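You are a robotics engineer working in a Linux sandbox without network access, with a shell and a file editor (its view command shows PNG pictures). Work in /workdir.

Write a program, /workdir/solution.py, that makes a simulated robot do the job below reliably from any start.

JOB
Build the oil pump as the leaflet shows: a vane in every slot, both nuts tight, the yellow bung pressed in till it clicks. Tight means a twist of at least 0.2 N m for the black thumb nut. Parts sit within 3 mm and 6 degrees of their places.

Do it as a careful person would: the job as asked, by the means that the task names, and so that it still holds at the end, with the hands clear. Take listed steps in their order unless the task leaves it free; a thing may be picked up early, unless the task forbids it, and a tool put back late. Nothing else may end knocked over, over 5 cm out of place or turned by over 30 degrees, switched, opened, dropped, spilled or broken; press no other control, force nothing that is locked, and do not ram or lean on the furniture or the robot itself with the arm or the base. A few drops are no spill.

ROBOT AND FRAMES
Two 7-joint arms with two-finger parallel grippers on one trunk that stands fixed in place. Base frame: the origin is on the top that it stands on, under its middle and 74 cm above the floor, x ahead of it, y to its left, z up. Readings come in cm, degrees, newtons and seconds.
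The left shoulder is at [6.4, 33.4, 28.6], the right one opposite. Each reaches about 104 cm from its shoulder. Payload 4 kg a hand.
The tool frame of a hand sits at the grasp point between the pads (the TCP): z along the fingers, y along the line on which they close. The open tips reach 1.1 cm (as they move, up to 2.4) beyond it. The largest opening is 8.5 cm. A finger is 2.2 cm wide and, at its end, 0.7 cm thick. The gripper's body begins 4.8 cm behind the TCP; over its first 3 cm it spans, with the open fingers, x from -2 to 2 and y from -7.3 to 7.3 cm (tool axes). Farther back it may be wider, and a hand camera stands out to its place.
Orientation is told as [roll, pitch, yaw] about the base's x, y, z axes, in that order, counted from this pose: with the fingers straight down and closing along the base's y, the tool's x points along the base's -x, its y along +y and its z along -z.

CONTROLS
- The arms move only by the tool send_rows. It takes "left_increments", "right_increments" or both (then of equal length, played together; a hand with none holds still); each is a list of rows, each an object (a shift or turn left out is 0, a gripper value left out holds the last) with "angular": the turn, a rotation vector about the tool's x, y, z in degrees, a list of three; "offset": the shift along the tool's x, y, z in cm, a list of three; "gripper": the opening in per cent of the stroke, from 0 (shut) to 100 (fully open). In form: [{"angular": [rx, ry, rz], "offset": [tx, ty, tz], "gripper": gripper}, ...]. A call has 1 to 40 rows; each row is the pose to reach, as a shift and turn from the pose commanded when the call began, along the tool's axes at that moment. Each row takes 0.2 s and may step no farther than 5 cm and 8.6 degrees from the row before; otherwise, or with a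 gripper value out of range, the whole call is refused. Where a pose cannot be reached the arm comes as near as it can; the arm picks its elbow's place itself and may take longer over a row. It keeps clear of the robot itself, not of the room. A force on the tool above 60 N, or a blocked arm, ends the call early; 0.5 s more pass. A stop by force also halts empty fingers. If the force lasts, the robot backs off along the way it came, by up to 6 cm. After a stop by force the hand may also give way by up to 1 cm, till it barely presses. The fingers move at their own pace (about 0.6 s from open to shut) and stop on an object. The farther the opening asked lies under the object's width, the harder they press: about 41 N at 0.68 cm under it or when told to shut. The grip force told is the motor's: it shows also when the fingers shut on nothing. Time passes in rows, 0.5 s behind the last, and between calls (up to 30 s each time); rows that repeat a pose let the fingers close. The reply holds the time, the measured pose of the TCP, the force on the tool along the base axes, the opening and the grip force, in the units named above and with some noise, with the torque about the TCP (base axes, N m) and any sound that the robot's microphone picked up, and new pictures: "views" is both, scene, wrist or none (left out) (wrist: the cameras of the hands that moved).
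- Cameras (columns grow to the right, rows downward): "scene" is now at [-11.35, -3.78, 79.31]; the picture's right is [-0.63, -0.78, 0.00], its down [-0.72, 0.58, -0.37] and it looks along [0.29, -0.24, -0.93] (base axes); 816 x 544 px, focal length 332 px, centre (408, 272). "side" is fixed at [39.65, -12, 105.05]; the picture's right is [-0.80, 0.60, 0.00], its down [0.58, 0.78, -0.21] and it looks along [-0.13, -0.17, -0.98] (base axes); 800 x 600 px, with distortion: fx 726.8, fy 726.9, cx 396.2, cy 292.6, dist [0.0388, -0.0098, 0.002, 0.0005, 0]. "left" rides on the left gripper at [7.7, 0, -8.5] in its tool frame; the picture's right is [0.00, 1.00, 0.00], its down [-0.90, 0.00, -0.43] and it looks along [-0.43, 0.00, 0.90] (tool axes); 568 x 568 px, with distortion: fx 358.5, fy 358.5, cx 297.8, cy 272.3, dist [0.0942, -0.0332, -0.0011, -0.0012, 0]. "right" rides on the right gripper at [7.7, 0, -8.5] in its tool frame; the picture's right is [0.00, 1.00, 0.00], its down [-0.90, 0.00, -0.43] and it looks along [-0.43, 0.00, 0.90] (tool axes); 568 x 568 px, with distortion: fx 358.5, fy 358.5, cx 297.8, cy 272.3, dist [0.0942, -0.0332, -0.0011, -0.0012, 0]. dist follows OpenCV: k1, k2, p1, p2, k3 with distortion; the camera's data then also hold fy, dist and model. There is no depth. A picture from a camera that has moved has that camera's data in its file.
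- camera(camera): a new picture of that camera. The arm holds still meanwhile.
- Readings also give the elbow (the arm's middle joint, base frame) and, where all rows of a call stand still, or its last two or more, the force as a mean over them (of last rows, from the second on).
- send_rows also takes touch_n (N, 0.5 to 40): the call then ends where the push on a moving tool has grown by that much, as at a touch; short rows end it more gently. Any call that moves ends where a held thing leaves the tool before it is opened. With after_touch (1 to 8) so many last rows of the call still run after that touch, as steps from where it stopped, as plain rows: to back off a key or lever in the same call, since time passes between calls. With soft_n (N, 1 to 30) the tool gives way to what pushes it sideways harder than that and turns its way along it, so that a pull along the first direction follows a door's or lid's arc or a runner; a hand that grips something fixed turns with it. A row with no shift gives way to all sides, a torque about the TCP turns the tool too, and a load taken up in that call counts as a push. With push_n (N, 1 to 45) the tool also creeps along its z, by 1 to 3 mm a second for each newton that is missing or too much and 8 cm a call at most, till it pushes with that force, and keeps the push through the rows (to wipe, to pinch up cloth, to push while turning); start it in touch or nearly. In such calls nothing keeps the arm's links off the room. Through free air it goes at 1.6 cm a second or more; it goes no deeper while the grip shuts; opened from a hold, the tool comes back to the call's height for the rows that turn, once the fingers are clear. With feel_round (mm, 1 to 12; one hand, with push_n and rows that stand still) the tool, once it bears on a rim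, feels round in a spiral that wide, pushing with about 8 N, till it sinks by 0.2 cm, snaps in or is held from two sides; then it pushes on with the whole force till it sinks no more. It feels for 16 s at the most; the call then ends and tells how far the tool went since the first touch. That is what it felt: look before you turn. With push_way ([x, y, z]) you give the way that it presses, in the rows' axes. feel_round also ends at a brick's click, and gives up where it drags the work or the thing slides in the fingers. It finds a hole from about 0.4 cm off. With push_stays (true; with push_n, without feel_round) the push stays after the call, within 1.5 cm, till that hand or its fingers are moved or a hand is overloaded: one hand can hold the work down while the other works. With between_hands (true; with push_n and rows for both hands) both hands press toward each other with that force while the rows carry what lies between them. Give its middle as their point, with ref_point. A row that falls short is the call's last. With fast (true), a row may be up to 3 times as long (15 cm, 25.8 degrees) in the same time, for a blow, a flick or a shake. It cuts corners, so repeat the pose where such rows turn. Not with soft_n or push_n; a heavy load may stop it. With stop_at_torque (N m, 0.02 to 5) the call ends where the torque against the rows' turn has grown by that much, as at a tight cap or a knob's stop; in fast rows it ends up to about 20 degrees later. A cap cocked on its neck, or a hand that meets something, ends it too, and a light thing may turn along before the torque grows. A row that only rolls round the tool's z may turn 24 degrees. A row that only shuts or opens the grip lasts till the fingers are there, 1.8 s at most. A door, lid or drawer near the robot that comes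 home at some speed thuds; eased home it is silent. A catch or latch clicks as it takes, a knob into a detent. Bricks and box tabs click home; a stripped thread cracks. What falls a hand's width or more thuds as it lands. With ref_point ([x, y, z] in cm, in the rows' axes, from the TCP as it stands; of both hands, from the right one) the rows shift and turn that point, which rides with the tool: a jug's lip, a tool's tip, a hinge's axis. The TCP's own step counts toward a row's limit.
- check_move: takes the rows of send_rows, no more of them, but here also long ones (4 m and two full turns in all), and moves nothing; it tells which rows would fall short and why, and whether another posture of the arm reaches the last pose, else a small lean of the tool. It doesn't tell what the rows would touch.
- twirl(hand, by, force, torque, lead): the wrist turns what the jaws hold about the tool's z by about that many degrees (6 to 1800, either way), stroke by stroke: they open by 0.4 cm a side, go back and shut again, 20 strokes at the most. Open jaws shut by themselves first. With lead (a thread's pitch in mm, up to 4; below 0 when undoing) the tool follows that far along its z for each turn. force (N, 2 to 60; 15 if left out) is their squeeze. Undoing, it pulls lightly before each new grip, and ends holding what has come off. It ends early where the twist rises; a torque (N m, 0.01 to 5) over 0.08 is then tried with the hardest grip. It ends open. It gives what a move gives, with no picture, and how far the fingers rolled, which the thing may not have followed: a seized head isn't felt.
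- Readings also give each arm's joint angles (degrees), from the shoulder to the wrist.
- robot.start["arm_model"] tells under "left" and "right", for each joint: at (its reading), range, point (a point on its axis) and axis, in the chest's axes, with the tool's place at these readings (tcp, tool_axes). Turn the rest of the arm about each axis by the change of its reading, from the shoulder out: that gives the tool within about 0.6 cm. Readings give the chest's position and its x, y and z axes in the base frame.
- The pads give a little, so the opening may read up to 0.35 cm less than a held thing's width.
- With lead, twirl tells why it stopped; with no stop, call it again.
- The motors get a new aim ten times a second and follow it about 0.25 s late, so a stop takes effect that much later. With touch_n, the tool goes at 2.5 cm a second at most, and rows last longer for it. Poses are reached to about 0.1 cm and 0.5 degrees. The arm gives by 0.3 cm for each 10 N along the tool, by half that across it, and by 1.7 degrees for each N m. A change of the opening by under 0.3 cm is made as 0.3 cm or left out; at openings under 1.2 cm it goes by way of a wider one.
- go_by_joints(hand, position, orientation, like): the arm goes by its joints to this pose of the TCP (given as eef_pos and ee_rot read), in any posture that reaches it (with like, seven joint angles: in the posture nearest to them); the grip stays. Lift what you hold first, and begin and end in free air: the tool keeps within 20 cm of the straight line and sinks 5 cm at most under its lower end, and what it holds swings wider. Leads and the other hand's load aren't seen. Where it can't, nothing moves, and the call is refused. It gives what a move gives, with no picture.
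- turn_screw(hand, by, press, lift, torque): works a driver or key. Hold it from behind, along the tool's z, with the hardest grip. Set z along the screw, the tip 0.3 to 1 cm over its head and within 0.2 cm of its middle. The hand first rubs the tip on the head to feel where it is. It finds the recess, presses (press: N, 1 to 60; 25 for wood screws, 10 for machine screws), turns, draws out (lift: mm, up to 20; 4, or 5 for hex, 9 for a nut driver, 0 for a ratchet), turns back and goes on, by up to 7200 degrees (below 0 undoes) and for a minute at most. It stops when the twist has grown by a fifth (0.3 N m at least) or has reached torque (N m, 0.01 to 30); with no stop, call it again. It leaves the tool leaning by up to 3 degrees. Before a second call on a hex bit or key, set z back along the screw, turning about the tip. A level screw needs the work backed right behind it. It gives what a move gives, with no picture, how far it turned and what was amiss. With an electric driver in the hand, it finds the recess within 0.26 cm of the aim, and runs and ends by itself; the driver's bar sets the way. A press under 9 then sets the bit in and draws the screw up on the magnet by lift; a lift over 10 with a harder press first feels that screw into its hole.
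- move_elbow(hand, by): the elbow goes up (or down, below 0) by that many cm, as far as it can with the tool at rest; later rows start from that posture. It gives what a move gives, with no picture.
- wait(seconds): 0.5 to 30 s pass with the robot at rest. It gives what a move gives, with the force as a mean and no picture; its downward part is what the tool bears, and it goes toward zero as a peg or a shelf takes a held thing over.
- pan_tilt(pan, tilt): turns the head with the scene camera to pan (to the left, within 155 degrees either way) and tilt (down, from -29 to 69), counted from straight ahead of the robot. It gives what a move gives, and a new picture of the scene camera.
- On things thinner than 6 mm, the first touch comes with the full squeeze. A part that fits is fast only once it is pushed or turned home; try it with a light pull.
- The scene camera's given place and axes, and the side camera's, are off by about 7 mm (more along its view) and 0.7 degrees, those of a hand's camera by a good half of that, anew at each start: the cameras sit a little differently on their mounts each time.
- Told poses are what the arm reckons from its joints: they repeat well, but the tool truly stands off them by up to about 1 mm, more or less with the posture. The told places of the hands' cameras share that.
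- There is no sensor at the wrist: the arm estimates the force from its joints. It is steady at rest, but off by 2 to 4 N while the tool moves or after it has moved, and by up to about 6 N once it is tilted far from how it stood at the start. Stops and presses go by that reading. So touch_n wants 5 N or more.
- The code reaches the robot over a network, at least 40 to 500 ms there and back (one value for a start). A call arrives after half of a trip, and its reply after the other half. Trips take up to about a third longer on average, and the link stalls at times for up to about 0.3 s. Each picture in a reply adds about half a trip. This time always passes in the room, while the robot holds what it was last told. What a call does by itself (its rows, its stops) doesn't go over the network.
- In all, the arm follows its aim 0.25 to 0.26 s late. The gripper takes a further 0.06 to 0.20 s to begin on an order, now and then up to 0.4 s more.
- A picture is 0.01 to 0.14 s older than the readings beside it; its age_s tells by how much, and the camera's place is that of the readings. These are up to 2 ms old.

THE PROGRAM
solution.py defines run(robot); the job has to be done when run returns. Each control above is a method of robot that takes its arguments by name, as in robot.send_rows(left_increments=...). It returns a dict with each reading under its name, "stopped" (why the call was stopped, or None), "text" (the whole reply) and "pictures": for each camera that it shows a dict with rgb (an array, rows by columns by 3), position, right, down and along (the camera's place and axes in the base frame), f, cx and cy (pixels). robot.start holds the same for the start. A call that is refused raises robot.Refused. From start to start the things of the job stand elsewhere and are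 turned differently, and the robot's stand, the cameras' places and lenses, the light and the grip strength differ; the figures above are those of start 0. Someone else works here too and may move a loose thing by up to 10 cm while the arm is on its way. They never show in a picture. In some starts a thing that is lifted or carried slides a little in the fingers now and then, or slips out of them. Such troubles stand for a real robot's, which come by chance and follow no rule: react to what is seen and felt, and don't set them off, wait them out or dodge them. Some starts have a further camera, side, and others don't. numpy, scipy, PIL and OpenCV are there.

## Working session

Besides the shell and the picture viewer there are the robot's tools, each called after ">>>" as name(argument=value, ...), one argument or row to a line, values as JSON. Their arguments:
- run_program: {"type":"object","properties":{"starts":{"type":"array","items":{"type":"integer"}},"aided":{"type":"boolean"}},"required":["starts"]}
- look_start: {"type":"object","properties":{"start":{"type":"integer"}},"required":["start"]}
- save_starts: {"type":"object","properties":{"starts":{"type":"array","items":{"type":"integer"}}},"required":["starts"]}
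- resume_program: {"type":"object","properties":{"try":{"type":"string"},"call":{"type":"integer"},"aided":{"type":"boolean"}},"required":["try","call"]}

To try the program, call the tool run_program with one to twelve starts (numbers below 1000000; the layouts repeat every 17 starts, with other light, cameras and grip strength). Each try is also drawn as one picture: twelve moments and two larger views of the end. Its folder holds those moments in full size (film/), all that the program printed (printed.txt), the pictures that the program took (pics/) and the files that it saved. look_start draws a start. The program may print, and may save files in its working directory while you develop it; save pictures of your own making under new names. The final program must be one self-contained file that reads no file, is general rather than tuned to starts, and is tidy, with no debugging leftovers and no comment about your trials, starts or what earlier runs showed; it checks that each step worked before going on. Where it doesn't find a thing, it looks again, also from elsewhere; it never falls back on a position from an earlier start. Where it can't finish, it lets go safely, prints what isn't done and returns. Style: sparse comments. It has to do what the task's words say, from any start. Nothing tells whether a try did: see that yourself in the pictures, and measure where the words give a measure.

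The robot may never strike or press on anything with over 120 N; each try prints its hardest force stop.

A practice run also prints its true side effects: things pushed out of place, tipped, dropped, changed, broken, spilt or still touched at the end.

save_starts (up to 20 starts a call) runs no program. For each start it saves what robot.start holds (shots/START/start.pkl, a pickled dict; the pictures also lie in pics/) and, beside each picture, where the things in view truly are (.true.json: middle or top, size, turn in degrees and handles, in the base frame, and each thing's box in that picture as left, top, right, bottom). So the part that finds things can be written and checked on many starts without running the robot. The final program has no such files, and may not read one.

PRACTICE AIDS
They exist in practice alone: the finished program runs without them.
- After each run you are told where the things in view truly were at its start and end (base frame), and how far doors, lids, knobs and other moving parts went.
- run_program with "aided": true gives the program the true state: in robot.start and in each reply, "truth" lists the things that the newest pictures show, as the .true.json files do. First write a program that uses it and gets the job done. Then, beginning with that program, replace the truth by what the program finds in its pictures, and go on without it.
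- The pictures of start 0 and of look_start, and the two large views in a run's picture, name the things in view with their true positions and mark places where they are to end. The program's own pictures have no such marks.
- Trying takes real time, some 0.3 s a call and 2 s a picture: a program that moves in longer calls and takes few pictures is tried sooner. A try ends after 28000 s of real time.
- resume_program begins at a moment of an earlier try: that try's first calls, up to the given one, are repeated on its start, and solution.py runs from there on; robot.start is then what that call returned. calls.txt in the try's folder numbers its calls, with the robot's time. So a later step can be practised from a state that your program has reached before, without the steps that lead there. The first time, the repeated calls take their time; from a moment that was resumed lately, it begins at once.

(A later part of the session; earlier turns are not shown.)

```bash
cd /workdir && cat src/g_plan.py
```

```text
class Face:
    """Two opposite faces that the pads may take, across the y axis of a frame in the part.

    A crude one only serves to move the part on the bench; under a ledged one there is no room for the pads.
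    """

    def __init__(self, width, half, low, high, cost=0., spin=0., frame=np.eye(4), crude=False, ledged=False):
        self.width, self.half, self.low, self.high, self.cost = width, half, low, high, cost
        self.frame, self.crude, self.ledged = frame @ flat(0, 0, 0, spin), crude, ledged
        self.grips = functools.cache(self.grips)

    def grips(self, lean):
        """Tool poses in the part's frame at this lean, and what their weakness costs."""
        R = leaning(0, lean)
        u, h = pairs(np.linspace(-self.half, self.half, 15), np.linspace(self.low, self.high, 17))
        tu, th = pairs(np.arange(-2.1, 2.2, 0.1 if self.width == 1.06 else 0.15 if self.half < 0.2 else 0.3),
                       np.arange(self.low - 1.2, self.high + 1.3, min(0.15, (self.high - self.low) / 5)))
        du, dh = u - tu[:, None], h - th[:, None]
        across, along = du * R[0, 0] + dh * R[2, 0], du * R[0, 2] + dh * R[2, 2]
        on = (abs(across) < 1.05) & (along < -0.03) & (along > -3)
        n = np.maximum(on.sum(1), 1)
        mu, mh = on @ u / n, on @ h / n
        spread = np.sqrt(np.maximum(on @ (u * u + h * h) / n - mu ** 2 - mh ** 2, 1e-6))
        bite = on.mean(1) * (self.high - self.low) * max(1, self.half / 1.05)
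        wanted = min(1.1, 0.8 * (self.high - self.low))
        good = (spread > (0.09 if self.ledged else 0.16)) & (abs(mu) < 1.5) & (bite > (0 if self.crude else 0.4 * wanted - 0.1))
        if self.ledged:
            good &= th - 1.1 * abs(R[2, 0]) > self.low + 0.03
        tips = np.c_[tu, 0 * tu, th][good]
        cost = 0.7 / spread + 3 * np.maximum(wanted - bite, 0) + 1.2 * mu ** 2 + 0.3 * ((on * across).sum(1) / n) ** 2
        return self.frame @ pose(tips - tip_reach(self.width) * R[:, 2], R), self.cost + cost[good]


def flange_faces(low, high):
    return [Face(5.4, 2.1, low, high)] + [Face(6.84, 0.3, low, high, 1, spin, crude=True) for spin in (-35.8, 35.8)]


def end_faces(length, half, high):
    return Face(length, half, -high, high, 2, frame=pose([0, 0, length / 2], about(0, 90)), crude=True)


FACES = {
    'plate': flange_faces(0, 0.6),
    'ring': flange_faces(0, 2.4),
    'cover': flange_faces(0.15, 1.15) + [Face(2.78, 0.1, 1.32, 1.7, 0, a, crude=True, ledged=True) for a in range(0, 180, 15)],
    'rotor': [Face(4., 0.3, 0, 2.4, spin=30), Face(3.96, 0.1, 0, 2.4, 0.5), end_faces(2.4, 1.5, 1.5)],
    'vane': [Face(0.5, 0.53, 0, 2.3), Face(1.06, 0.25, 0, 2.3, spin=90, crude=True), end_faces(2.3, 0.53, 0.25)],
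    'nut': [Face(2.58, 0.1, 0.5, 1.5), end_faces(1.5, 0.6, 0.6)],
    'bung': [Face(2., 0.1, 1, 2), end_faces(2., 0.3, 0.3)],
}
LIFT = 3.5


def likenesses(kind, T):
    """The poses in which the part looks the same."""
    turns = pose(R=about(2, np.arange(0, 360, PERIOD.get(kind, 180) or 15)))
    if tilt_of(T) > 30 and kind not in ('cover', 'nut', 'bung'):
        turns = np.vstack([turns, turns @ pose([0, 0, SHAPES[kind].high[2]], about(1, 180))])
    return T @ turns


def pad_floor(T, width):
    """The height of the pads' lowest corner."""
    corners = [(x, y * (width / 2 + 0.65), tip_reach(width)) for x in (-1.1, 1.1) for y in (-1, 1)]
    return apply(T, corners)[..., 2].min(-1)


def slack_opening(width):
    return max(width + 0.7, 1.3)


def slant_cost(T):
    """Steep hands are best, and the camera sees most from the upper side."""
    lean = np.degrees(np.arccos(np.clip(-T[..., 2, 2], -1, 1)))
    under = np.degrees(np.arcsin(np.clip(-T[..., 2, 0], 0, 1)))
    return np.where((lean < 66) & (abs(T[..., 2, 1]) < 0.5), 0.6 * (lean / 40) ** 2 + (under / 35) ** 2, np.inf)


def cramp_cost(room):
    return 3 * max(0, 0.55 - room)


class Seat:
    """Where a part is to go. Above that, it hovers at rise, first meets something at entry, and may slide
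    down by itself from fall; the pads stay above floor."""

    def __init__(self, T, rise, entry=0., fall=0., floor=0., sweep=0., on=None, give=0.3):
        self.T, self.rise, self.entry, self.fall, self.floor, self.sweep = T, rise, entry, fall, floor, sweep
        self.on, self.give = on, give

    def path(self, tool, drop=0.):
        """Tool poses from the hover down to the seat, and on through the first turn of a nut."""
        down = pose(np.outer(np.linspace(self.rise, drop, 4), UP)) @ tool[..., None, :, :]
        turns = [swung(down[..., -1:, :, :], self.T[:3, 3], -a) for a in np.arange(self.sweep, 0, -25)[::-1]]
        return np.concatenate([down] + turns, -3)


class Way:
    """One end of a carry: the tool pose at the part, the hover pose with its posture, and the cost."""

    def __init__(self, cost, part, tool, hover, q, **more):
        self.cost, self.part, self.tool, self.hover, self.q = cost, part, tool, hover, q
        vars(self).update(more)


class Planner:
    def __init__(self, arm):
        self.arm, self.shunned = arm, []

    def reach_cost(self, paths):
        cost = slant_cost(paths[:, -1])
        steep = np.isfinite(cost)
        if steep.any():
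            cost[steep] += self.arm.postures(paths[steep], 0.)[1].min(-1)
        return cost

    def fresh(self, tool):
        return not any(np.linalg.norm(tool[:3, 3] - T[:3, 3]) < 2 and gap(tool, T)[1] < 12 for T in self.shunned)

    def take(self, part, source, grip, width):
        """The way in to a part and out with it, or None."""
        tool, room = source @ grip, self.arm.hand_room
        shut = room(tool, width, [part], 0.6)
        if shut < 0.15 or not self.fresh(tool):
            return None
        for out in (UP, unit(UP - tool[:3, 2]), -tool[:3, 2]):
            path = np.array([shifted(tool, UP + s * out) for s in (LIFT - 1, (LIFT - 1) / 2, 0)] + [tool])
            for extra in (1.4, 0.9, 0.55):
                least = shut
                for T in path[::-1]:
                    least = min(least, room(T, width + extra, [part], 0.6)) if least >= 0.15 else least
                if least >= min(shut, 0.25 if extra > 0.6 else 0.15):
                    found = self.arm.posture(path)
                    if found is None:
                        return None
                    cost = found[1] + slant_cost(tool) + cramp_cost(least) + (1.4 - extra) + (out is not UP) * 0.5
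                    return Way(cost, source, tool, path[0], found[0][0], opening=width + extra, path=path)
        return None

    def put(self, part, seat, goal, grip, width):
        """The way down to a seat and out again with open fingers, or None."""
        tool = goal @ grip

        def room(T):
            least = self.arm.hand_room(T, slack_opening(width), [part], 0.6)
            return least if least < 0.15 else min(least, self.arm.hand_room(T, width, [part], 0.6))

        lowest = max(0., seat.floor - pad_floor(tool, width))
        if lowest > seat.fall or not self.fresh(tool) or room(shifted(tool, seat.fall * UP)) < 0.15:
            return None
        for drop in [*np.arange(lowest, seat.fall, 0.15), seat.fall]:
            least = room(shifted(tool, drop * UP))
            if least >= 0.15:
                break
        path = seat.path(tool, drop)
        found = self.arm.posture(path)
        if found is None:
            return None
        for T in [*path, shifted(tool, (drop + 0.7) * UP)]:
            least = min(least, room(T))
            if least < 0.15:
                return None
        cost = found[1] + slant_cost(tool) + 0.5 * cramp_cost(least) + 1.2 * drop
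        return Way(cost, goal, tool, path[0], found[0][0], seat=seat, drop=drop)

    @staticmethod
    def cheapest(costs, attempt, limit=np.inf):
        best = None
        for i in np.argsort(costs):
            if costs[i] >= (best.cost - 0.3 if best else limit):
                break
            way = attempt(i)
            if way and way.cost < (best.cost if best else limit):
                best = way
        return best

    @staticmethod
    def goals(kind, seats, every=False):
        return [(seat, T) for seat in seats for T in (likenesses(kind, seat.T) if every or seat.entry else [seat.T])]

    def deliver(self, part, seats, grip, width):
        """The best seat for a part that is in the hand."""
        goals = self.goals(part.kind, seats, tilt_of(seats[0].T) > 30)
        costs = self.reach_cost(np.array([seat.path(T @ grip) for seat, T in goals]))
        return self.cheapest(costs, lambda i: self.put(part, *goals[i], grip, width))

    def options(self, part, sources, goals):
        """The grips that the arm may bring to both ends of a carry, with a lower bound of the cost, best first."""
        options, on_pump = [], goals[0][0].entry > 0
        for face, lean in itertools.product(FACES[part.kind], range(-180, 180, 5)):
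            if face.crude and on_pump:
                continue
            G, costs = face.grips(lean)
            if not len(G) or not np.isfinite(slant_cost(sources @ G[0])).any():
                continue
            usual = G[costs.argmin()]
            at_goal = self.reach_cost(np.array([seat.path(T @ usual) for seat, T in goals]))
            if not np.isfinite(at_goal).any():
                continue
            at_source = self.reach_cost(np.stack([shifted(sources @ usual, LIFT * UP), sources @ usual], 1))
            seat, goal = goals[at_goal.argmin()]
            drop = np.maximum(seat.floor - pad_floor(goal @ G, face.width), 0)
            above = pad_floor(sources[at_source.argmin()] @ G, face.width) - self.arm.cell.level
            bound = costs + 1.2 * drop + 3 * np.maximum(0.55 - above - GRAZE, 0) + at_source.min() + at_goal.min()
            options += [(bound[i], costs[i], G[i], face.width, at_source, at_goal)
                        for i in np.flatnonzero((above > 0.16 - GRAZE) & (drop <= seat.fall) & np.isfinite(bound))]
        return sorted(options, key=lambda option: option[0])

    def carry(self, part, seats, source=None, tries=1500):
        """The best grip that suits both the part's place and one of the seats, with the ways at both ends."""
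        sources, goals = likenesses(part.kind, part.T if source is None else source), self.goals(part.kind, seats)
        best = None
        for n, (bound, cost, grip, width, at_source, at_goal) in enumerate(self.options(part, sources, goals)[:tries]):
            limit = best.cost if best else np.inf
            if bound > limit - 0.3 - n / 200:
                break
            take = self.cheapest(at_source, lambda i: self.take(part, sources[i], grip, width), limit - cost - at_goal.min())
            put = take and self.cheapest(at_goal, lambda i: self.put(part, *goals[i], grip, width), limit - cost - take.cost)
            if put:
                best = take
                vars(best).update(cost=cost + take.cost + put.cost, grip=grip, width=width, put=put)
        return best

    def strokes(self, nut, seated):
        """The way to a nut from which the hand can turn it clockwise in long, easy strokes."""
        arm, face = self.arm, FACES['nut'][0]
        width, steps, best = face.width, 15, None
        spins = pose(R=about(2, -10. * np.arange(36)))
        runs = (np.arange(36)[:, None] + np.arange(steps + 1)) % 36
        for lean in range(-60, 61, 5):
            G, costs = face.grips(lean)
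            costs = np.where(pad_floor(G, width) > 0.4, costs, np.inf)
            tools = seated @ spins @ G[costs.argmin()]
            q = arm.chain.solve(tools, SWIVELS[:, None])
            with np.errstate(invalid='ignore'):
                good = (arm.chain.slack(q) > 5) & (q[..., 5] > 18)
                good[good] = arm.link_room(q[good]) > 0.5 if good.any() else True
                for i in np.flatnonzero(good.any(0)):
                    good[:, i] &= self.fresh(tools[i]) and all(
                        arm.hand_room(tools[i], w, [nut], 0.4) > 0.25 for w in (width, width + 0.8))
                smooth = abs(np.diff(q[:, runs], axis=2)).max(-1) < 25
            length = np.cumprod(good[:, runs[:, 1:]] & smooth, axis=2).sum(2) * good
            cost = 40 / np.maximum(length, 0.01) + (SWIVELS[:, None] / 70) ** 2 + slant_cost(tools) + 0.3 * costs.min()
            for k, i in zip(*np.unravel_index(np.argsort(cost, axis=None)[:6], cost.shape)):
                if length[k, i] < 4 or best and cost[k, i] > best.cost:
                    break
                path = arm.chain.follow(q[k, i], tools[runs[i, 1:length[k, i] + 1]])
                n = np.cumprod((arm.chain.slack(path) > 3) & (arm.link_room(path) > 0.3)).sum()
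                hover = shifted(tools[i], LIFT * UP)
                above = arm.chain.solve(hover, SWIVELS[k])
                total = cost[k, i] + 40 / max(n, 0.01) - 40 / length[k, i]
                if (n >= 4 and arm.chain.slack(above) > 3 and arm.link_room(above) > 0.3
                        and arm.hand_room(hover, width + 1.4) > 0.3 and (not best or total < best.cost)):
                    best = Way(total, seated, tools[i], hover, above, sweep=10. * n)
        if not best:
            raise Trouble('no room to turn the nut')
        return best

    def poke(self, point, part, shift=0 * UP):
        """The way to a point on a part, to press on it with the shut fingers' lowest edge and draw it along, or None."""
        toward, lean = pairs(np.arange(0, 360, 15), [a for a in range(-60, 61, 5) if a])
        R = leaning(toward, lean)
        edge = np.c_[-1.1 * np.sign(lean), 0 * lean, 0 * lean + tip_reach(0)]
        tools = pose(point - (R @ edge[..., None])[..., 0], R)
        paths = np.stack([shifted(tools, d) for d in (LIFT * UP, shift + LIFT * UP, shift, shift / 2, -UP, 0 * UP)], 1)

        def attempt(i):
            if (self.fresh(tools[i]) and all(self.arm.hand_room(T, 0, [part], 0.6) > 0.2 for T in paths[i, [5, 3, 2, 1, 0]])
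                    and self.arm.hand_room(shifted(tools[i], 0.6 * UP), 0, (), 0.6) > 0.05):
                found = self.arm.posture(paths[i], self.arm.q)
                return found and Way(found[1] + slant_cost(tools[i]), part.T, tools[i], paths[i, 0], found[0][0])
            return None

        return self.cheapest(self.reach_cost(paths), attempt)

    def vantage(self, target, distance, taken, refused, home):
        """A posture from which the camera sees a point, unlike the views taken; far from home the hand stays high."""
        arm = self.arm
        toward, slant, far = pairs(np.arange(0, 360, 15), (-35, -15, 0, 20, 35), (1, 1.25, 1.6, 2.1))
        R = leaning(toward, slant + 21)
        eyes = target + (distance * far)[:, None] * (about(2, toward) @ about(1, slant) @ UP)
        tools = pose(eyes - R @ MOUNT[:3, 3], R)
        q, costs = arm.postures(tools[:, None], 6.)
        costs = (costs + np.nan_to_num(abs(q[:, :, 0] - arm.q).max(-1)) / 90).min(1) + 4 * (far - 1)
        costs[(np.linalg.norm((tools[:, :3, 3] - home)[:, :2], axis=1) > 33) & (tools[:, 2, 3] < 14)] = np.inf
        for T in refused:
            costs[np.linalg.norm(tools[:, :3, :3] - T[:3, :3], axis=(1, 2)) < 0.9] += 6
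        for view in taken:
            like = unit(eyes - target) @ unit(view.T[:3, 3] - target)
            costs += 5 * np.exp((like - 1) / 0.12) + np.maximum(R[:, :, 1] @ view.tool[:3, 1], 0)
        for i in np.argsort(costs)[:np.isfinite(costs).sum()]:
            sight = np.linspace(eyes[i], target, 12)[:-1]
            if (min(line_distance(sight, a, b).min() - r for a, b, r in arm.column() + arm.posts()) > 0
                    and not hidden(eyes[i], target[None], arm.cell.all('leaflet')).any()
                    and arm.hand_room(tools[i], STROKE) > 2.5):
                found = arm.posture(tools[i][None], arm.q)
                if found:
                    return found[0][0]
        raise Trouble('no place to look from')
```

```bash
cd /workdir && cat src/h_bench.py
```

```text
TALLEST = 27.
STOCK = {'ring': 1, 'cover': 1, 'rotor': 1, 'plate': 2, 'rack': 2, 'nut': 2, 'bung': 1}
ON_END = about(1, 90)
ON_SIDE = about(0, 90)
FALLEN = {
    'plate': [np.eye(3)],
    'ring': [ON_SIDE],
    'cover': [about(0, 180), ON_SIDE],
    'rotor': [ON_END, ON_END @ about(2, 30)],
    'vane': [ON_END @ about(2, 90), ON_END],
    'nut': [ON_END, about(0, 180)],
    'bung': [ON_END, about(0, 180)],
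}
TIPPING = {'cover': about(1, 70), 'nut': about(1, 100), 'bung': about(1, 105)}


def resting(kind, R, level):
    """The pose of a part that lies on the bench with its middle over the origin."""
    shape = SHAPES[kind]
    x, y, _ = R @ shape.centre
    return pose([-x, -y, level - (shape.corners @ R.T)[:, 2].min()], R)


def pockets(rack):
    return [rack.T @ flat(k * RACK_PITCH, 0, RACK_FLOOR, 90) for k in (-1, 0, 1)]


def nested(thing, nests, across=0.45):
    """The one of these upright poses on whose axis the thing sits, or None."""
    near = [T for T in nests if np.linalg.norm((thing.centre - T[:3, 3])[:2]) < across]
    flipped = tilt_of(thing.T) > 165 and thing.kind not in ('cover', 'nut', 'bung')
    return near[0] if near and (tilt_of(thing.T) < 15 or flipped) else None


class Bench:
    """Finds the things on the bench and keeps track of them."""

    def __init__(self, robot):
        self.cell = cell = Cell(robot)
        rods = [rod(a.foot, a.foot + 32 * UP, 4.9) for a in cell.arms]
        rods += [rod((0, 0, 0), (0, 0, 10), 5.), rod((7, 0, 9), (-10, 0, 9), 3.), rod((0, 0, 9), (-13, 0, 75), 2.2)]
        self.posts = Thing('posts', np.eye(4), Shape(rods))
        self.main = self.arm = self.planner = self.body = self.wood = None
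        self.overview, self.fitted, self.ghosts, self.last_seen = [], [], [], {}

    def others(self, *but):
        return [self.posts] + [t for t in self.cell.things if t not in but]

    def loose(self, kind):
        return [t for t in self.cell.all(kind) if t not in self.fitted]

    def sweep(self, arm):
        """Pictures from high above, all round an arm's foot."""
        views = []
        arm.fingers(STROKE)
        for bearing in sorted(range(-110, 111, 44), reverse=bool(heading(arm.T[:3, 3] - arm.foot) > 0)):
            for reach, back in ((29, 0), (26, 0), (29, 8), (26, 15), (26, 25)):
                toward = bearing - back * np.sign(bearing)
                T = pose(arm.foot + about(2, toward) @ (reach, 0, TALLEST + 5), leaning(toward + 180, 17))
                found = arm.posture([T], arm.q)
                if found and arm.hand_room(T, STROKE) > 2:
                    with contextlib.suppress(Blocked):
                        arm.travel(found[0][0])
                        views.append(arm.look())
                        break
        return views

    def note_obstacles(self, views, centre):
        for leaflet in find_leaflets(views, centre, self.others()):
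            if all(np.linalg.norm(leaflet.centre - t.centre) > 20 for t in self.cell.all('leaflet')):
                self.cell.things.append(leaflet)
        self.seek(views, 'pot', 1, centre, 55, 0.48)

    def park(self, arm, outward=0.):
        bearing = outward * np.sign(arm.foot[1])
        T = pose(arm.foot + about(2, bearing) @ (32, 0, TALLEST + 13), leaning(bearing + 180, 0))
        arm.travel(arm.posture([T], arm.q)[0][0])

    def find_pump(self):
        """Looks round with the arm on whose side the hands stand, then with the other."""
        cell = self.cell
        arms = cell.arms if sum(a.T[1, 3] for a in cell.arms) > 0 else cell.arms[::-1]
        for arm in arms:
            if arm.T[2, 3] < TALLEST + 7:
                arm.move(shifted(arm.T, (TALLEST + 7 - arm.T[2, 3]) * UP), 3)
        for arm, other in (arms, arms[::-1], arms):
            cell.level = TALLEST
            self.arm, self.planner = arm, Planner(arm)
            self.park(other)
            self.overview = views = self.sweep(arm)
            body = find_body(views, [self.posts])
            if body and calibrate(views, body, [self.posts], 1.6, 0.05) > 0.45:
                self.main, self.body, cell.level = arm, body, 0.
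                cell.things = [body]
                self.note_obstacles(views, arm.foot)
                return
        raise Trouble("the pump's body is nowhere to be seen")

    def study_pump(self):
        """Close views of the body give its place, the bench's height and how the camera sits."""
        body, views = self.body, []
        for _ in range(7):
            views.append(self.close_view(body.centre, 19, views))
            if len(views) >= 4 and calibrate(views, body, self.others(), 0.8, 0.3) > 0.55:
                break
        else:
            raise Trouble("the pump's body can't be measured")
        self.cell.level = body.T[2, 3]
        for thing in self.cell.things[1:]:
            thing.T = shifted(thing.T, self.cell.level * UP)
        sides = [Thing('unions', body.T @ flat(0, 0, 0, turned)) for turned in (0, 180)]
        self.cell.things.append(max(sides, key=lambda t: brassiness(shades(views, apply(t.T, t.shape.spots), self.others()))))
        self.wood = np.median(shades(self.overview, apply(body.T, np.c_[circle(11), np.zeros(24)]), self.others()), axis=0)

    def rests(self, kind):
        upright = pose([0, 0, self.cell.level + PIN_TOP * (kind == 'plate')])
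        return [upright] + [resting(kind, R, self.cell.level) for R in FALLEN.get(kind, ())]

    def seek(self, views, kind, count, centre, reach, least=0.42):
        """Adds the best things of a kind that the views show; they are sought upright first."""
        found = []
        for rest in self.rests(kind):
            if sum(t.score > 0.6 for t in found) < count:
                found += sightings(views, kind, rest, centre, reach, self.others())
        added = []
        for thing in sorted(found, key=lambda t: -t.score):
            if len(added) < count and thing.score > least and all(thing.clearance(t) > -0.3 for t in self.cell.things):
                self.cell.things.append(thing)
                added.append(thing)
        return added

    def take_stock(self, views):
        """Finds the parts, and the racks and stands that hold them."""
        cell = self.cell
        for kind, count in STOCK.items():
            for thing in self.seek(views, kind, count - len(cell.all(kind)), self.body.centre, 46):
                if kind == 'rack':
                    cell.things += [Thing('vane', T) for T in pockets(thing)]
                elif kind == 'plate' and thing.T[2, 3] > cell.level + 1:
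                    foot = shifted(thing.T, -PIN_TOP * UP)
                    cell.things += [Thing('board', shifted(t.T, (foot - t.T)[:3, 3] / 2)) for t in cell.all('stand')]
                    cell.things.append(Thing('stand', foot))
        self.seek(views, 'block', 1 - len(cell.all('block')), self.body.centre, 46, 0.6)

    def close_view(self, target, distance, taken=()):
        refused = []
        for _ in range(6):
            q = self.planner.vantage(target, distance, taken, refused, self.body.centre)
            try:
                self.arm.travel(q)
                return self.arm.look()
            except Blocked:
                refused.append(self.arm.chain.tool(q))
        raise Trouble('no way to a place to look from')

    def close_views(self, target, distance, count):
        views = []
        self.arm.fingers(STROKE if self.arm.hand_room(self.arm.T, STROKE) > 1 else self.arm.opening)
        for _ in range(count):
            views.append(self.close_view(target, distance, views))
        return views

    def woody(self, views, points):
        """For each colour that the views show at these points, whether it is that of the bare bench."""
        ratio = shades(views, points, self.others()) / self.wood
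        return (np.ptp(ratio, axis=1) < 0.16 * ratio.mean(1)) & (ratio.min(1) > 0.55)

    def nests(self, kind):
        """The empty holders into which a part may have fallen."""
        holders = {'vane': [T for rack in self.cell.all('rack') for T in pockets(rack)],
                   'plate': [shifted(stand.T, PIN_TOP * UP) for stand in self.cell.all('stand')]}
        return [T for T in holders.get(kind, ()) if all(nested(t, [T]) is None for t in self.cell.all(kind))]

    def plausible(self, thing, views):
        """A real part lies in a holder, or else rests on something and has the bench round it."""
        if any(np.linalg.norm(thing.centre - ghost) < 1 for ghost in self.ghosts):
            return False
        nest = nested(thing, self.nests(thing.kind))
        if nest is not None and -0.35 < thing.bottom - nest[2, 3] < (0.35 if thing.kind == 'vane' else 6):
            if thing.kind == 'vane':
                thing.T = nest
            return True
        rim = at(thing.centre[:2] + circle(thing.shape.radius + 1), self.cell.level)
        return (abs(support(thing, self.cell.level, self.others())) < 0.35 and not coincides(thing, self.others())
                and np.mean([*self.woody(views, rim), True]) > 0.4)

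    def suspects(self, views, kind, place, reach, wide=False):
        """What the views show near a place that may be a part of this kind, the surest first."""
        level, others = self.cell.level, self.others()
        nests = [T for T in self.nests(kind) if np.linalg.norm((T[:3, 3] - place)[:2]) < reach]

        def sure(things):
            return sorted([t for t in things if t and t.score > 0.25 and self.plausible(t, views)], key=lambda t: -t.score)

        if kind in SMALL and not wide:
            return sure(small_parts(views, kind, place, reach, self.body, self.wood, others, nests))
        found = sure([t for rest in self.rests(kind) for t in sightings(views, kind, rest, place, reach, others)]
                     + [best_fit(views, kind, [T], level, others) for T in nests])
        if not wide and not (found and found[0].score > 0.55):
            found = sure(found + leaning_parts(views, kind, place, reach, level, others))
        return found

    def verify(self, suspect):
        """The part as close views show it, or None."""
        views = self.close_views(suspect.centre, 13 + 1.5 * suspect.shape.radius, 3)
        found = self.suspects(views, suspect.kind, suspect.centre, 3)
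        if suspect.kind not in SMALL:
            refit = best_fit(views, suspect.kind, [suspect.T], self.cell.level, self.others())
            if self.plausible(refit, views):
                found.append(refit)
        return max(found, key=lambda t: t.score, default=None)

    def search(self, kind, near):
        """Looks for a part round the place where it was last, then over the whole bench."""
        places, seen = list(at(np.vstack([[0, 0], circle(13, n=6)]) + near[:2], self.cell.level)), []
        if kind != 'vane':
            places.insert(1, None)
        for place in places:
            with contextlib.suppress(Trouble):
                self.retreat()
                if place is None:
                    suspects = self.suspects(self.sweep(self.arm), kind, self.body.centre, 50, True)
                else:
                    suspects = self.suspects(self.close_views(place, 25, 3), kind, place, 13)
                tried = [t.centre for t in seen if t.score < 0.33]
                for suspect in suspects[:3]:
                    if all(np.linalg.norm(suspect.centre - other) > 1 for other in tried):
                        tried.append(suspect.centre)
                        suspect.score = 0.
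                        seen.append(self.verify(suspect) or suspect)
                        if seen[-1].score > 0.47:
                            break
            if seen and seen[-1].score > 0.47:
                break
        part = max(seen, key=lambda t: t.score, default=None)
        if not part or part.score < 0.33:
            self.ghosts = []
            raise Missing(f'no {kind} is to be seen')
        self.cell.things.append(part)
        return part

    def confirm(self, part, view):
        """Measures a loose part from close by; false if it isn't there."""
        before, others = part.T, self.others()
        spin = 0.01 if PERIOD.get(part.kind) == 0 and abs(before[2, 2]) > 0.9 else 10
        racks = [t for t in self.cell.all('rack') if part.kind == 'vane' and nested(part, pockets(t)) is not None]
        for rack in racks:
            was, vanes = rack.T, [t for t in self.loose('vane') if nested(t, pockets(rack)) is not None]
            lock_on([Trace(view, t, others) for t in (rack, *vanes)], rack, slides(rack.centre, 0.5, 0.07, (-1, 0, 1)))
            fit_on_bench([view], rack, others, (2.5, 1.5), (0.08, 0.08, 0.05, 0.05, 0.05, 1))
            for vane in vanes:
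                vane.T = rack.T @ inv(was) @ vane.T
        starts, freedom = [part.T], (0.08, 0.08, 0.02, 0.3, 0.3, 2)
        if not racks:
            lock_on([Trace(view, part, others)], part, slides(part.centre, 0.6, 0.07, (-6, -3, 0, 3, 6) if spin > 1 else (0,)))
            starts, freedom = [part.T, before], (1, 1, 0.08, 0.2, 0.2, spin)
        for T in starts:
            part.T = T
            part.score = fit_on_bench([view], part, others, (2.5, 1.5) if racks else (4, 2.5, 1.5), freedom)
            if part.score > 0.34 and tinted(part.kind, colour([view], part, others)):
                return True
        part.T = before
        return False

    def retreat(self):
        """Lifts the hand, with what it holds, till it is in free air."""
        arm = self.arm
        if not arm.held and arm.read('finger_force') > 3 and arm.opening > 0.2:
            arm.fingers(slack_opening(arm.opening))
        for _ in range(8):
            if arm.room(arm.q) > 1:
                return
            arm.move(shifted(arm.goal, UP), 0.5, touch_n=20.)

    def free_spots(self, part):
        """Bare places on the bench where the arm moves freely, those near the part first."""
        bearing, reach = pairs(np.arange(-120, 121, 6), np.arange(21, 42, 3))
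        places = self.arm.foot + reach[:, None] * (about(2, bearing) @ (1, 0, 0)) + self.cell.level * UP
        radius, spots = part.shape.radius + 2, []
        disc = at(np.vstack([circle(r, n=14) for r in np.linspace(0.8, radius, 5)]), 0.05)

        def cost(place):
            walls = sum(14 - t.distance(place[None] + 8 * UP, 14) for t in self.cell.all('leaflet'))
            return np.linalg.norm(place - part.centre) + abs(np.linalg.norm(place - self.arm.foot) - 31) + 2 * walls

        for place in sorted(places, key=cost):
            if any(np.linalg.norm(place - s) < 7 for s in spots) or min(t.distance(place + disc) for t in self.others(part)) < 1.5:
                continue
            bare = self.woody(self.overview, place + disc)
            if len(bare) >= len(disc) and bare.mean() > 0.97:
                spots.append(place)
                if len(spots) == 5:
                    break
        return spots
```

```bash
cd /workdir && cat src/i_job.py src/j_job.py
```

```text
TOUCH = 12.
PLATE, ROTOR = 0.6, 2.4
NUT_START, NUT_SEAT, BOSS_TOP, BUNG_SEAT = 8.18, 7.62, 8.1, 7.2


class Handler(Bench):
    """Takes parts, carries them and puts them down."""

    def stops(self, part, rests, fall=0.25):
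        """Places on the bench where the part may be put down, turned in one of these ways."""
        level = self.cell.level
        return [Seat(flat(*spot[:2], 0, yaw) @ resting(part.kind, R, level), LIFT, 0, fall, level + 0.02)
                for spot in self.free_spots(part) for R in rests for yaw in range(0, 360, 30)]

    def detour(self, planner, part, seats):
        """A carry to a place on the bench from which the work can go on, or None."""
        upright = self.stops(part, [np.eye(3)])
        fallen = [(self.stops(part, [R]), upright) for R in FALLEN[part.kind]]
        for stops, onward in [(upright, seats), *fallen]:
            for _ in range(8):
                way = stops and planner.carry(part, stops)
                if not way:
                    break
                if onward and self.planner.carry(part, onward, way.put.part, 600):
                    return way
                stops = [s for s in stops if gap(s.T, way.put.part)[0] > 4 or gap(s.T, way.put.part)[1] > 40]
        stops = part.kind in TIPPING and tilt_of(part.T) > 135 and self.stops(part, [TIPPING[part.kind]], 0.6)
        return stops and planner.carry(part, stops)

    def plan(self, part, seats):
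        return self.planner.carry(part, seats) or self.detour(self.planner, part, seats)

    def press(self, part, way, depth, force, shift=0 * UP):
        """Presses on a part with the shut fingers, and may draw it along."""
        arm = self.arm
        arm.travel(way.q)
        if self.body.clearance(part) < 1:
            arm.register(arm.look(), [self.body] + [t for t in self.fitted if t is not part], self.others())
        arm.fingers(0)
        arm.move(shifted(way.tool, 0.5 * UP), 1., touch_n=20.)
        arm.move(shifted(way.tool, -depth * UP), 0.1, touch_n=force)
        if shift.any():
            arm.play([arm.goal] * 4 + list(arm.line(shifted(arm.goal, shift), 0.25)),
                     push_n=force, push_way=(-arm.goal[2, :3]).tolist())
        arm.move(shifted(arm.goal, LIFT * UP), 0.7)
        arm.fingers(5)

    def drag(self, part):
        """Draws a part that is hemmed in toward the open; false if there is no way."""
        others = self.others(part)
        line = part.centre + np.outer(np.arange(0, 6, 0.05), UP)
        top = line[np.argmax([part.distance(p[None]) > 0 for p in line] * (line[:, 2] > part.centre[2] + 0.2))]

        def room(shift):
            moved = Thing(part.kind, shifted(part.T, shift))
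            return min([moved.clearance(t, 4) for t in others] + [np.linalg.norm(moved.centre - self.arm.foot) / 6])

        least = min(room(0 * UP), 0) - 0.1
        shifts = [s for r in (2.5, 4.5, 7) for s in at(circle(r, n=24), 0) if all(room(s * k / 8) > least for k in range(1, 9))]
        for shift in sorted(shifts, key=lambda s: np.linalg.norm(s) / 5 - room(s))[:12]:
            way = room(shift) > room(0 * UP) + 0.3 and self.planner.poke(top, part, shift)
            if way:
                self.press(part, way, 0.15, 9., shift)
                part.T = shifted(part.T, shift)
                return True
        return False

    def relay(self, part, seats):
        """Has the other arm bring a part within easy reach; false if it can't."""
        helper, = [arm for arm in self.cell.arms if arm is not self.main]
        self.park(self.main, 55)
        self.arm = helper
        if len(self.overview) < 7:
            self.overview += self.sweep(helper)
            self.note_obstacles(self.overview, helper.foot)
            self.park(helper)
        way = self.detour(Planner(helper), part, seats)
        if way:
            helper.fingers(way.opening)
            helper.travel(way.q)
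            self.grasp(part, way, np.eye(4))
            self.put_down(way.put)
        self.dismiss()
        return bool(way)

    def dismiss(self):
        self.park(self.arm)
        self.arm = self.main

    def grasp(self, part, way, change):
        """Takes a part that lies by this change off the place for which the way was planned, and lifts it."""
        arm, tool, path = self.arm, change @ way.tool, change @ way.path
        arm.move(path[0], opening=way.opening)
        arm.fingers(way.opening)
        stopped = arm.play(np.vstack([arm.line(path[2], 0.45), between(path[2], tool, np.arange(1, 5) / 4)]), touch_n=TOUCH)
        if stopped and gap(arm.T, tool)[0] > 0.25:
            stopped = arm.move(tool, 0.2, touch_n=TOUCH) and gap(arm.T, tool)[0] > 0.25
        else:
            stopped = False
        if not stopped:
            arm.fingers(0)
        if stopped or not -0.5 < arm.opening - way.width < 0.25 or arm.opening < 0.12:
            arm.fingers(way.opening)
            arm.move(path[0])
            self.planner.shunned.append(way.tool)
            part.misses += 1
            raise Lost(part, "couldn't be gripped")
        arm.held, arm.width, arm.hold = part, way.width, self.squared(inv(arm.T) @ change @ way.part, way.grip)
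        arm.play(np.vstack([arm.line(path[2], 0.35), path[1::-1]]))
        if arm.room(arm.q) < 0:
            self.retreat()

    def fetch(self, part, seats):
        """Takes the part; gives the way to a seat, or to a place on the bench where it can be gripped anew."""
        arm = self.arm
        for _ in range(7):
            way = self.plan(part, seats)
            if not way:
                hemmed = min(part.clearance(t) for t in self.others(part)) < 1
                self.sighted(part)
                if not (hemmed and self.drag(part) or self.relay(part, seats) or self.drag(part)):
                    break
                raise Lost(part, 'has been moved into the open')
            wide = max([w for w in (6.5, 5., 3.5) if arm.hand_room(way.hover, w) > 0.8] + [way.opening])
            if arm.opening > wide + 0.5 and arm.hand_room(way.hover, arm.opening) < 1.2 or arm.opening < wide - 0.5:
                arm.fingers(wide)
            self.planner.shunned.append(way.tool)
            arm.travel(way.q)
            self.planner.shunned.pop()
            before = part.T
            if not self.confirm(part, arm.look()):
                raise Lost(part, "isn't where it was")
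            if gap(part.T, before)[0] < 0.5 and gap(part.T, before)[1] < 4:
                self.grasp(part, way, part.T @ inv(before))
                return way.put
        self.planner.shunned.clear()
        raise Trouble(f'no way to grip the {part.kind}')

    def sighted(self, part):
        if not self.confirm(part, self.close_view(part.centre, 17)):
            raise Lost(part, "isn't where it was")

    @staticmethod
    def squared(hold, grip):
        """The pads centre a part and turn it flat against themselves."""
        ideal = inv(grip)
        angle = turn_of(hold[:3, :3] @ ideal[:3, :3].T)[1]
        return pose(hold[:3, 3] * (1, 0, 1), about(1, angle) @ ideal[:3, :3])

    def measure_hold(self, view):
        """Measures how the part lies between the pads, even after a slide; a wide one shows their middle."""
        arm, part, others = self.arm, self.arm.held, self.others()
        axes, expected = view.tool[:3, :3], part.T
        wide = part.kind in ('plate', 'ring')
        roll = 0.4 if wide or part.kind == 'cover' else 1
        freedom = (0.1, 0.05, 0.1, 0.05, 0.4, 0.05) if part.kind == 'vane' else (0.25, 0.1, 0.25, roll, 3, roll)
        refine([Trace(view, part, others)], {part: freedom}, (4, 2.5, 1.5), axes)
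        part.score, kept = agreement([Trace(view, part, others)]), part.T
        if part.kind != 'vane':
            x, z, angle = pairs(*[np.arange(-0.9, 0.91, 0.075)] * 2, np.arange(-24, 25, 3))
            frame = pose(apply(expected, part.shape.centre), axes)
            part.T = expected
            lock_on([Trace(view, part, others)], part, frame @ pose(np.c_[x, 0 * x, z], about(1, angle)) @ inv(frame))
            refine([Trace(view, part, others)], {part: (0.4, 0.1, 0.4, roll, 6, roll)}, (4, 2.5, 1.5), axes)
            slid = agreement([Trace(view, part, others)])
            part.score, part.T = (slid, part.T) if slid > part.score + 0.12 else (part.score, kept)
        arm.hold = inv(view.tool) @ part.T
        if wide and part.score > 0.5:
            aside = np.clip(apply(arm.hold, part.shape.centre)[1], -0.15, 0.15)
            arm.lens.error[0] -= aside
            arm.hold[1, 3] -= aside
            part.T = view.tool @ arm.hold

    def lower(self, way):
        """Slides the held part down onto its seat; tells how far above the planned depth it stopped."""
        arm, seat = self.arm, way.seat
        tool = way.part @ inv(arm.hold)
        arm.settle(shifted(tool, (seat.entry + (0.25 if seat.entry else 0.9)) * UP))
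        heights = [*np.arange(seat.entry + 0.75, seat.entry - 0.6, -0.1), *np.arange(seat.entry - 0.7, way.drop, -0.2)]
        short = np.inf
        for _ in range(4):
            left = [h for h in heights if way.drop + 0.02 < h < arm.goal[2, 3] - tool[2, 3] - 0.02] + [way.drop]
            stopped = arm.play(pose(np.outer(left, UP)) @ tool, touch_n=TOUCH)
            before, short = short, arm.T[2, 3] - tool[2, 3] - way.drop
            if not stopped or short < seat.give or short > before - 0.15:
                break
        return short

    def release(self, way):
        arm = self.arm
        part, arm.held = arm.held, None
        part.T, part.askew = way.part, False
        arm.fingers(slack_opening(arm.width))
        up = way.hover[2, 3] - arm.T[2, 3]
        arm.play([shifted(arm.goal, h * UP) for h in (0.3, 0.7, *np.linspace(1.3, max(up, 1.5), int(up) + 1))])

    def put_down(self, way):
        self.arm.travel(way.q)
        if self.arm is self.main:
            self.measure_hold(self.arm.look())
        self.lower(way)
        part = self.arm.held
        self.release(way)
        if 0.1 < abs(part.T[2, 2]) < 0.9:
            raise Lost(part, 'has been tipped over')

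    def set_down(self):
        """Puts the held part on a bare place of the bench."""
        arm, upright, fallen = self.arm, [np.eye(3)], FALLEN[self.arm.held.kind]
        for rests, fall in (upright, 0.25), (fallen, 0.25), (upright, 1.5), (fallen, 1.5), ([arm.held.T[:3, :3]], 1.5):
            stops = self.stops(arm.held, rests, fall)
            way = stops and Planner(arm).deliver(arm.held, stops, inv(arm.hold), arm.width)
            if way:
                return self.put_down(way)
        raise Trouble(f'no place to put the {arm.held.kind} down')
PATIENCE = 14
ORDER = ['plate', 'rotor', 'ring', *['vane'] * 6, 'plate', 'cover', 'nut', 'nut', 'bung']


class Job(Handler):
    def seat(self, z, top, fall, floor, across=0., spin=0., sweep=0., on=None, give=0.3):
        """A seat at a height over the body's foot, where things stand up to the height top."""
        base = self.body.T if on is None else flat(*on.T[:2, 3], self.cell.level, yaw_of(on.T))
        T = base @ flat(0, 0, z, spin) @ flat(across, 0)
        return Seat(T, max(STUD_TOP, top) + 1.3 - z, top - z, fall, floor + self.cell.level + 0.2, sweep, on, give)

    def seats(self, kind):
        """The free seats for the next part."""
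        done = {t.kind: t for t in self.fitted}
        low, high = DECK + PLATE, DECK + PLATE + ROTOR
        if kind == 'plate':
            z = high if done else DECK
            return [self.seat(z, STUD_TOP, 1.6 - 0.6 * bool(done), z)]
        if kind == 'rotor':
            return [self.seat(low, SHAFT_TOP, 1.2, low)]
        if kind == 'ring':
            return [self.seat(low, STUD_TOP, 1.6, low)]
        if kind == 'cover':
            return [self.seat(high + PLATE, STUD_TOP, 0.8, high + PLATE)]
        if kind == 'bung':
            return [self.seat(BUNG_SEAT + 0.2, BOSS_TOP, 0, BOSS_TOP + 0.2, on=done['cover'], give=0.5)]
        if kind == 'vane':
            seats = [self.seat(low, high, 1.6, high, SLOT, a, on=done['rotor']) for a in SIX]
        else:
            seats = [self.seat(NUT_START - 0.15, STUD_TOP, 0, BOSS_TOP, STUD, a, 80, give=0.45) for a in (0, 180)]
        return [s for s in seats if all(np.linalg.norm((t.T - s.T)[:2, 3]) > 0.7 for t in self.fitted if t.kind == kind)]

    def nests(self, kind):
        seats = [s.T for s in self.seats(kind)] if kind == ORDER[len(self.fitted)] else []
        return super().nests(kind) + seats

    def fit(self, part):
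        """Brings a part to a free seat and lowers it; gives the way, with the part still in the hand."""
        arm, seats = self.arm, self.seats(part.kind)
        for _ in range(5):
            way = self.fetch(part, seats)
            if way.seat in seats:
                break
            self.put_down(way)
        else:
            raise Trouble(f'the {part.kind} could not be brought into a good grip')
        arm.travel(way.q)
        for _ in range(2 if part.kind == 'vane' else 3):
            arm.move(shifted(way.part @ inv(arm.hold), (way.seat.entry + 0.7) * UP), 0.5, touch_n=20.)
            view = arm.look()
            self.measure_hold(view)
            if gap(way.part @ inv(arm.hold), way.tool)[1] > 8:
                way = self.planner.deliver(part, seats, inv(arm.hold), arm.width)
                if not way:
                    raise Trouble(f'the {part.kind} has turned between the pads')
                self.retreat()
                arm.travel(way.q)
                continue
            arm.register(view, [self.body] + self.fitted, self.others())
            if way.seat.on:
                before = way.seat.on.T
                fit_on_bench([view], way.seat.on, self.others(), (2.5, 1.5), (0.05, 0.05, 0.005, 0.01, 0.01, 3))
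                way.part = way.seat.on.T @ inv(before) @ way.part
            if self.lower(way) < way.seat.give:
                return way
        raise Trouble(f"the {part.kind} doesn't slide into place")

    def shows(self, part, view):
        """Whether a view shows the part on the pump; if so, its place is measured."""
        self.arm.register(view, [self.body] + [t for t in self.fitted if t is not part], self.others())
        if part.kind == 'vane':
            return self.slot_filled(part, view)
        lock_on([Trace(view, part, self.others())], part, pose(np.outer(np.arange(-0.3, 1.01, 0.05), UP)))
        spin = 2 if PERIOD.get(part.kind, 1) else 0.01
        part.score = fit_on_bench([view], part, self.others(), (2.5, 1.5), (0.06, 0.06, 0.3, 0.5, 0.5, spin))
        return part.score > 0.3 and tinted(part.kind, colour([view], part, self.others()))

    def slot_filled(self, vane, view):
        """An empty slot shows the bronze plate below; a vane is as grey as the rotor, but darker."""
        rotor, = self.cell.all('rotor')
        slot = shades([view], apply(vane.T, at(np.c_[np.arange(-3, 4) / 10, np.zeros(7)], 2.35)), [self.body])
        steel = shades([view], apply(rotor.T, at(hexagon(1.5), ROTOR)), [self.body])
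        return (len(slot) > 3 and len(steel) > 1 and np.mean(warmth(slot) < np.median(warmth(steel)) + 0.06) > 0.7
                and np.median(slot) < 0.8 * np.median(steel))

    def sight(self, part):
        """Looks at a part on the pump from where the hand is, and from elsewhere if that doesn't show it."""
        place = part.T
        if self.shows(part, self.arm.look()):
            return
        self.retreat()
        for view in self.close_views(part.centre, 17, 2):
            part.T = place
            if self.shows(part, view):
                return
        part.T = place
        raise Lost(part, "isn't on its seat")

    def push(self, part, points, height, force):
        ways = [self.planner.poke(apply(part.T, point), part) for point in points]
        if not any(ways):
            raise Trouble(f'no room to press the {part.kind}')
        for way in filter(None, ways):
            self.press(part, way, height + 0.03 * force, force)

    def stack(self, part):
        self.release(self.fit(part))
        self.arm.fingers(max(self.arm.opening, 5))

    def bed(self, part):
        """Makes sure that a part lies all the way down."""
        seat = min(self.seats(part.kind), key=lambda s: np.linalg.norm(s.T[:3, 3] - part.centre))
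        for last in (False, True):
            self.sight(part)
            height = part.T[2, 3] - seat.T[2, 3]
            if height < 0.25:
                return
            if not last:
                self.push(part, part.shape.spots[[0, 3]], height, 15.)
                part.T = shifted(part.T, -height * UP)
        part.askew = True
        raise Trouble(f'the {part.kind} hangs above its seat')

    def start_nut(self, nut):
        """Sets a nut on a stud and turns it till a light pull shows that the thread has it."""
        arm = self.arm
        way = self.fit(nut)
        pressed, axis = arm.goal, way.part[:3, 3]
        arm.play([swung(pressed, axis, -a) for a in np.linspace(0, way.seat.sweep, 14)[1:]])
        before = arm.T
        arm.move(shifted(arm.goal, (before[2, 3] - arm.goal[2, 3] + 0.3) * UP), 0.15)
        if arm.T[2, 3] - before[2, 3] > 0.17:
            raise Trouble("the nut didn't take the thread")
        arm.move(before, 0.15)
        way.part = flat(*axis[:2], self.cell.level + NUT_START)
        self.release(way)

    def stroke(self, turns, slack):
        """Turns the nut in the hardest grip, then opens and goes back."""
        arm = self.arm
        stopped = arm.play(turns, 0)
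        if not stopped or 'left the' in stopped:
            reached = np.argmin([gap(T, arm.goal)[1] for T in turns])
            stopped = arm.play([turns[reached], *turns[reached::-1]] if stopped else turns[::-1], slack)
        if stopped:
            raise Trouble(f'the hand was stopped at the nut: {stopped}')

    def tighten(self, nut):
        """Turns the nut in strokes till it sinks no more and the pads slip on it in their hardest grip."""
        arm, width = self.arm, FACES['nut'][0].width
        seat = flat(*nut.T[:2, 3], self.cell.level + NUT_SEAT)
        way = self.planner.strokes(nut, shifted(seat, 0.1 * UP))
        arm.fingers(width + 1.4)
        self.planner.shunned.append(way.tool)
        arm.travel(way.q)
        self.sight(nut)
        tool = shifted(way.tool, (nut.T - seat)[:3, 3] * (1, 1, 0))
        if gap(arm.T, way.hover)[0] > 1 or arm.move(tool, 0.5, touch_n=TOUCH):
            raise Trouble("the fingers can't get round the nut")
        self.planner.shunned.pop()
        turns = [swung(tool, nut.T[:3, 3], -a) for a in np.linspace(0, way.sweep, int(way.sweep / 8) + 2)]
        heights = []
        for _ in range(12):
            arm.fingers(width + 1.4)
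            if not self.shows(nut, arm.look()):
                raise Trouble('the nut is hard to see')
            heights.append(nut.T[2, 3] - seat[2, 3])
            if len(heights) > 2 and heights[-3] - heights[-1] < 0.16:
                if heights[-1] < 0.26:
                    arm.move(shifted(tool, LIFT * UP), 0.7)
                    return
                if heights[-1] > 0.5:
                    nut.askew = True
                    break
            for _ in range(round(450 / way.sweep)):
                self.stroke(turns, width + 0.8)
        raise Trouble("the nut doesn't run down")

    def set_bung(self, bung):
        """Sets the bung in its hole and pushes it on while the pads keep it straight."""
        way = self.fit(bung)
        self.cell.clicks = 0
        self.arm.move(shifted(self.arm.goal, -0.9 * UP), 0.1, touch_n=22.)
        self.release(way)
        self.arm.fingers(5)

    def press_home(self, bung):
        for force in (30., 40., 40., None):
            self.sight(bung)
            height = bung.T[2, 3] - self.cell.level - BUNG_SEAT
            if height < (0.5 if self.cell.clicks else 0.15):
                return
            if force:
                self.cell.clicks = 0
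                self.push(bung, [(0, 0, 2)], height, force)
        bung.askew = True
        raise Trouble("the bung doesn't click home")

    def survey(self):
        self.find_pump()
        self.take_stock(self.overview)
        self.study_pump()

    def add(self, kind):
        """Fits one part; any that lies on the pump is taken first."""
        if not self.loose(kind) and kind not in self.last_seen:
            self.take_stock(self.sweep(self.arm))
        loose = sorted(self.loose(kind), key=lambda t: self.body.clearance(t) > 2.9)
        part = loose[0] if loose else self.search(kind, self.last_seen.get(kind, self.body.centre))
        place, finish = {'nut': (self.start_nut, self.tighten),
                         'bung': (self.set_bung, self.press_home)}.get(kind, (self.stack, self.bed))
        seat = nested(part, [s.T for s in self.seats(kind)])
        if part.askew or seat is None or part.bottom - seat[2, 3] > 0.9:
            place(part)
        elif kind not in ('nut', 'bung'):
            part.T = seat
        finish(part)
        self.fitted.append(part)
        self.planner.shunned.clear()

    def recover(self, trouble):
        """Gets the hands free, and finds a part that has been lost."""
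        if isinstance(trouble, Lost):
            self.cell.things.remove(trouble.part)
            self.last_seen[trouble.part.kind] = trouble.part.centre
        self.retreat()
        if self.arm.held:
            self.set_down()
        if self.arm is not self.main:
            self.dismiss()
        if isinstance(trouble, Lost):
            lost = trouble.part
            if lost.misses > 2:
                self.ghosts.append(lost.centre)
            found = self.search(lost.kind, lost.centre)
            found.misses = lost.misses * (np.linalg.norm(found.centre - lost.centre) < 1)

    def assemble(self):
        trouble, patience = None, PATIENCE
        while len(self.fitted) < len(ORDER):
            try:
                if trouble:
                    self.recover(trouble)
                self.add(ORDER[len(self.fitted)])
                trouble, patience = None, PATIENCE
            except Trouble as new:
                trouble, patience = new, patience - (5 if isinstance(new, Missing) else 1)
                if patience <= 0:
                    raise

    def leave(self):
        """Lets go of anything that is held, and takes the hands away from the work."""
        with contextlib.suppress(Trouble):
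            self.retreat()
            if self.arm.held:
                self.set_down()
        with contextlib.suppress(Trouble):
            self.park(self.arm)


def run(robot):
    job = Job(robot)
    try:
        job.survey()
        job.assemble()
    except Trouble as trouble:
        print(f"Not done: {', '.join(ORDER[len(job.fitted):])} ({trouble}).")
    if job.body:
        job.leave()
```

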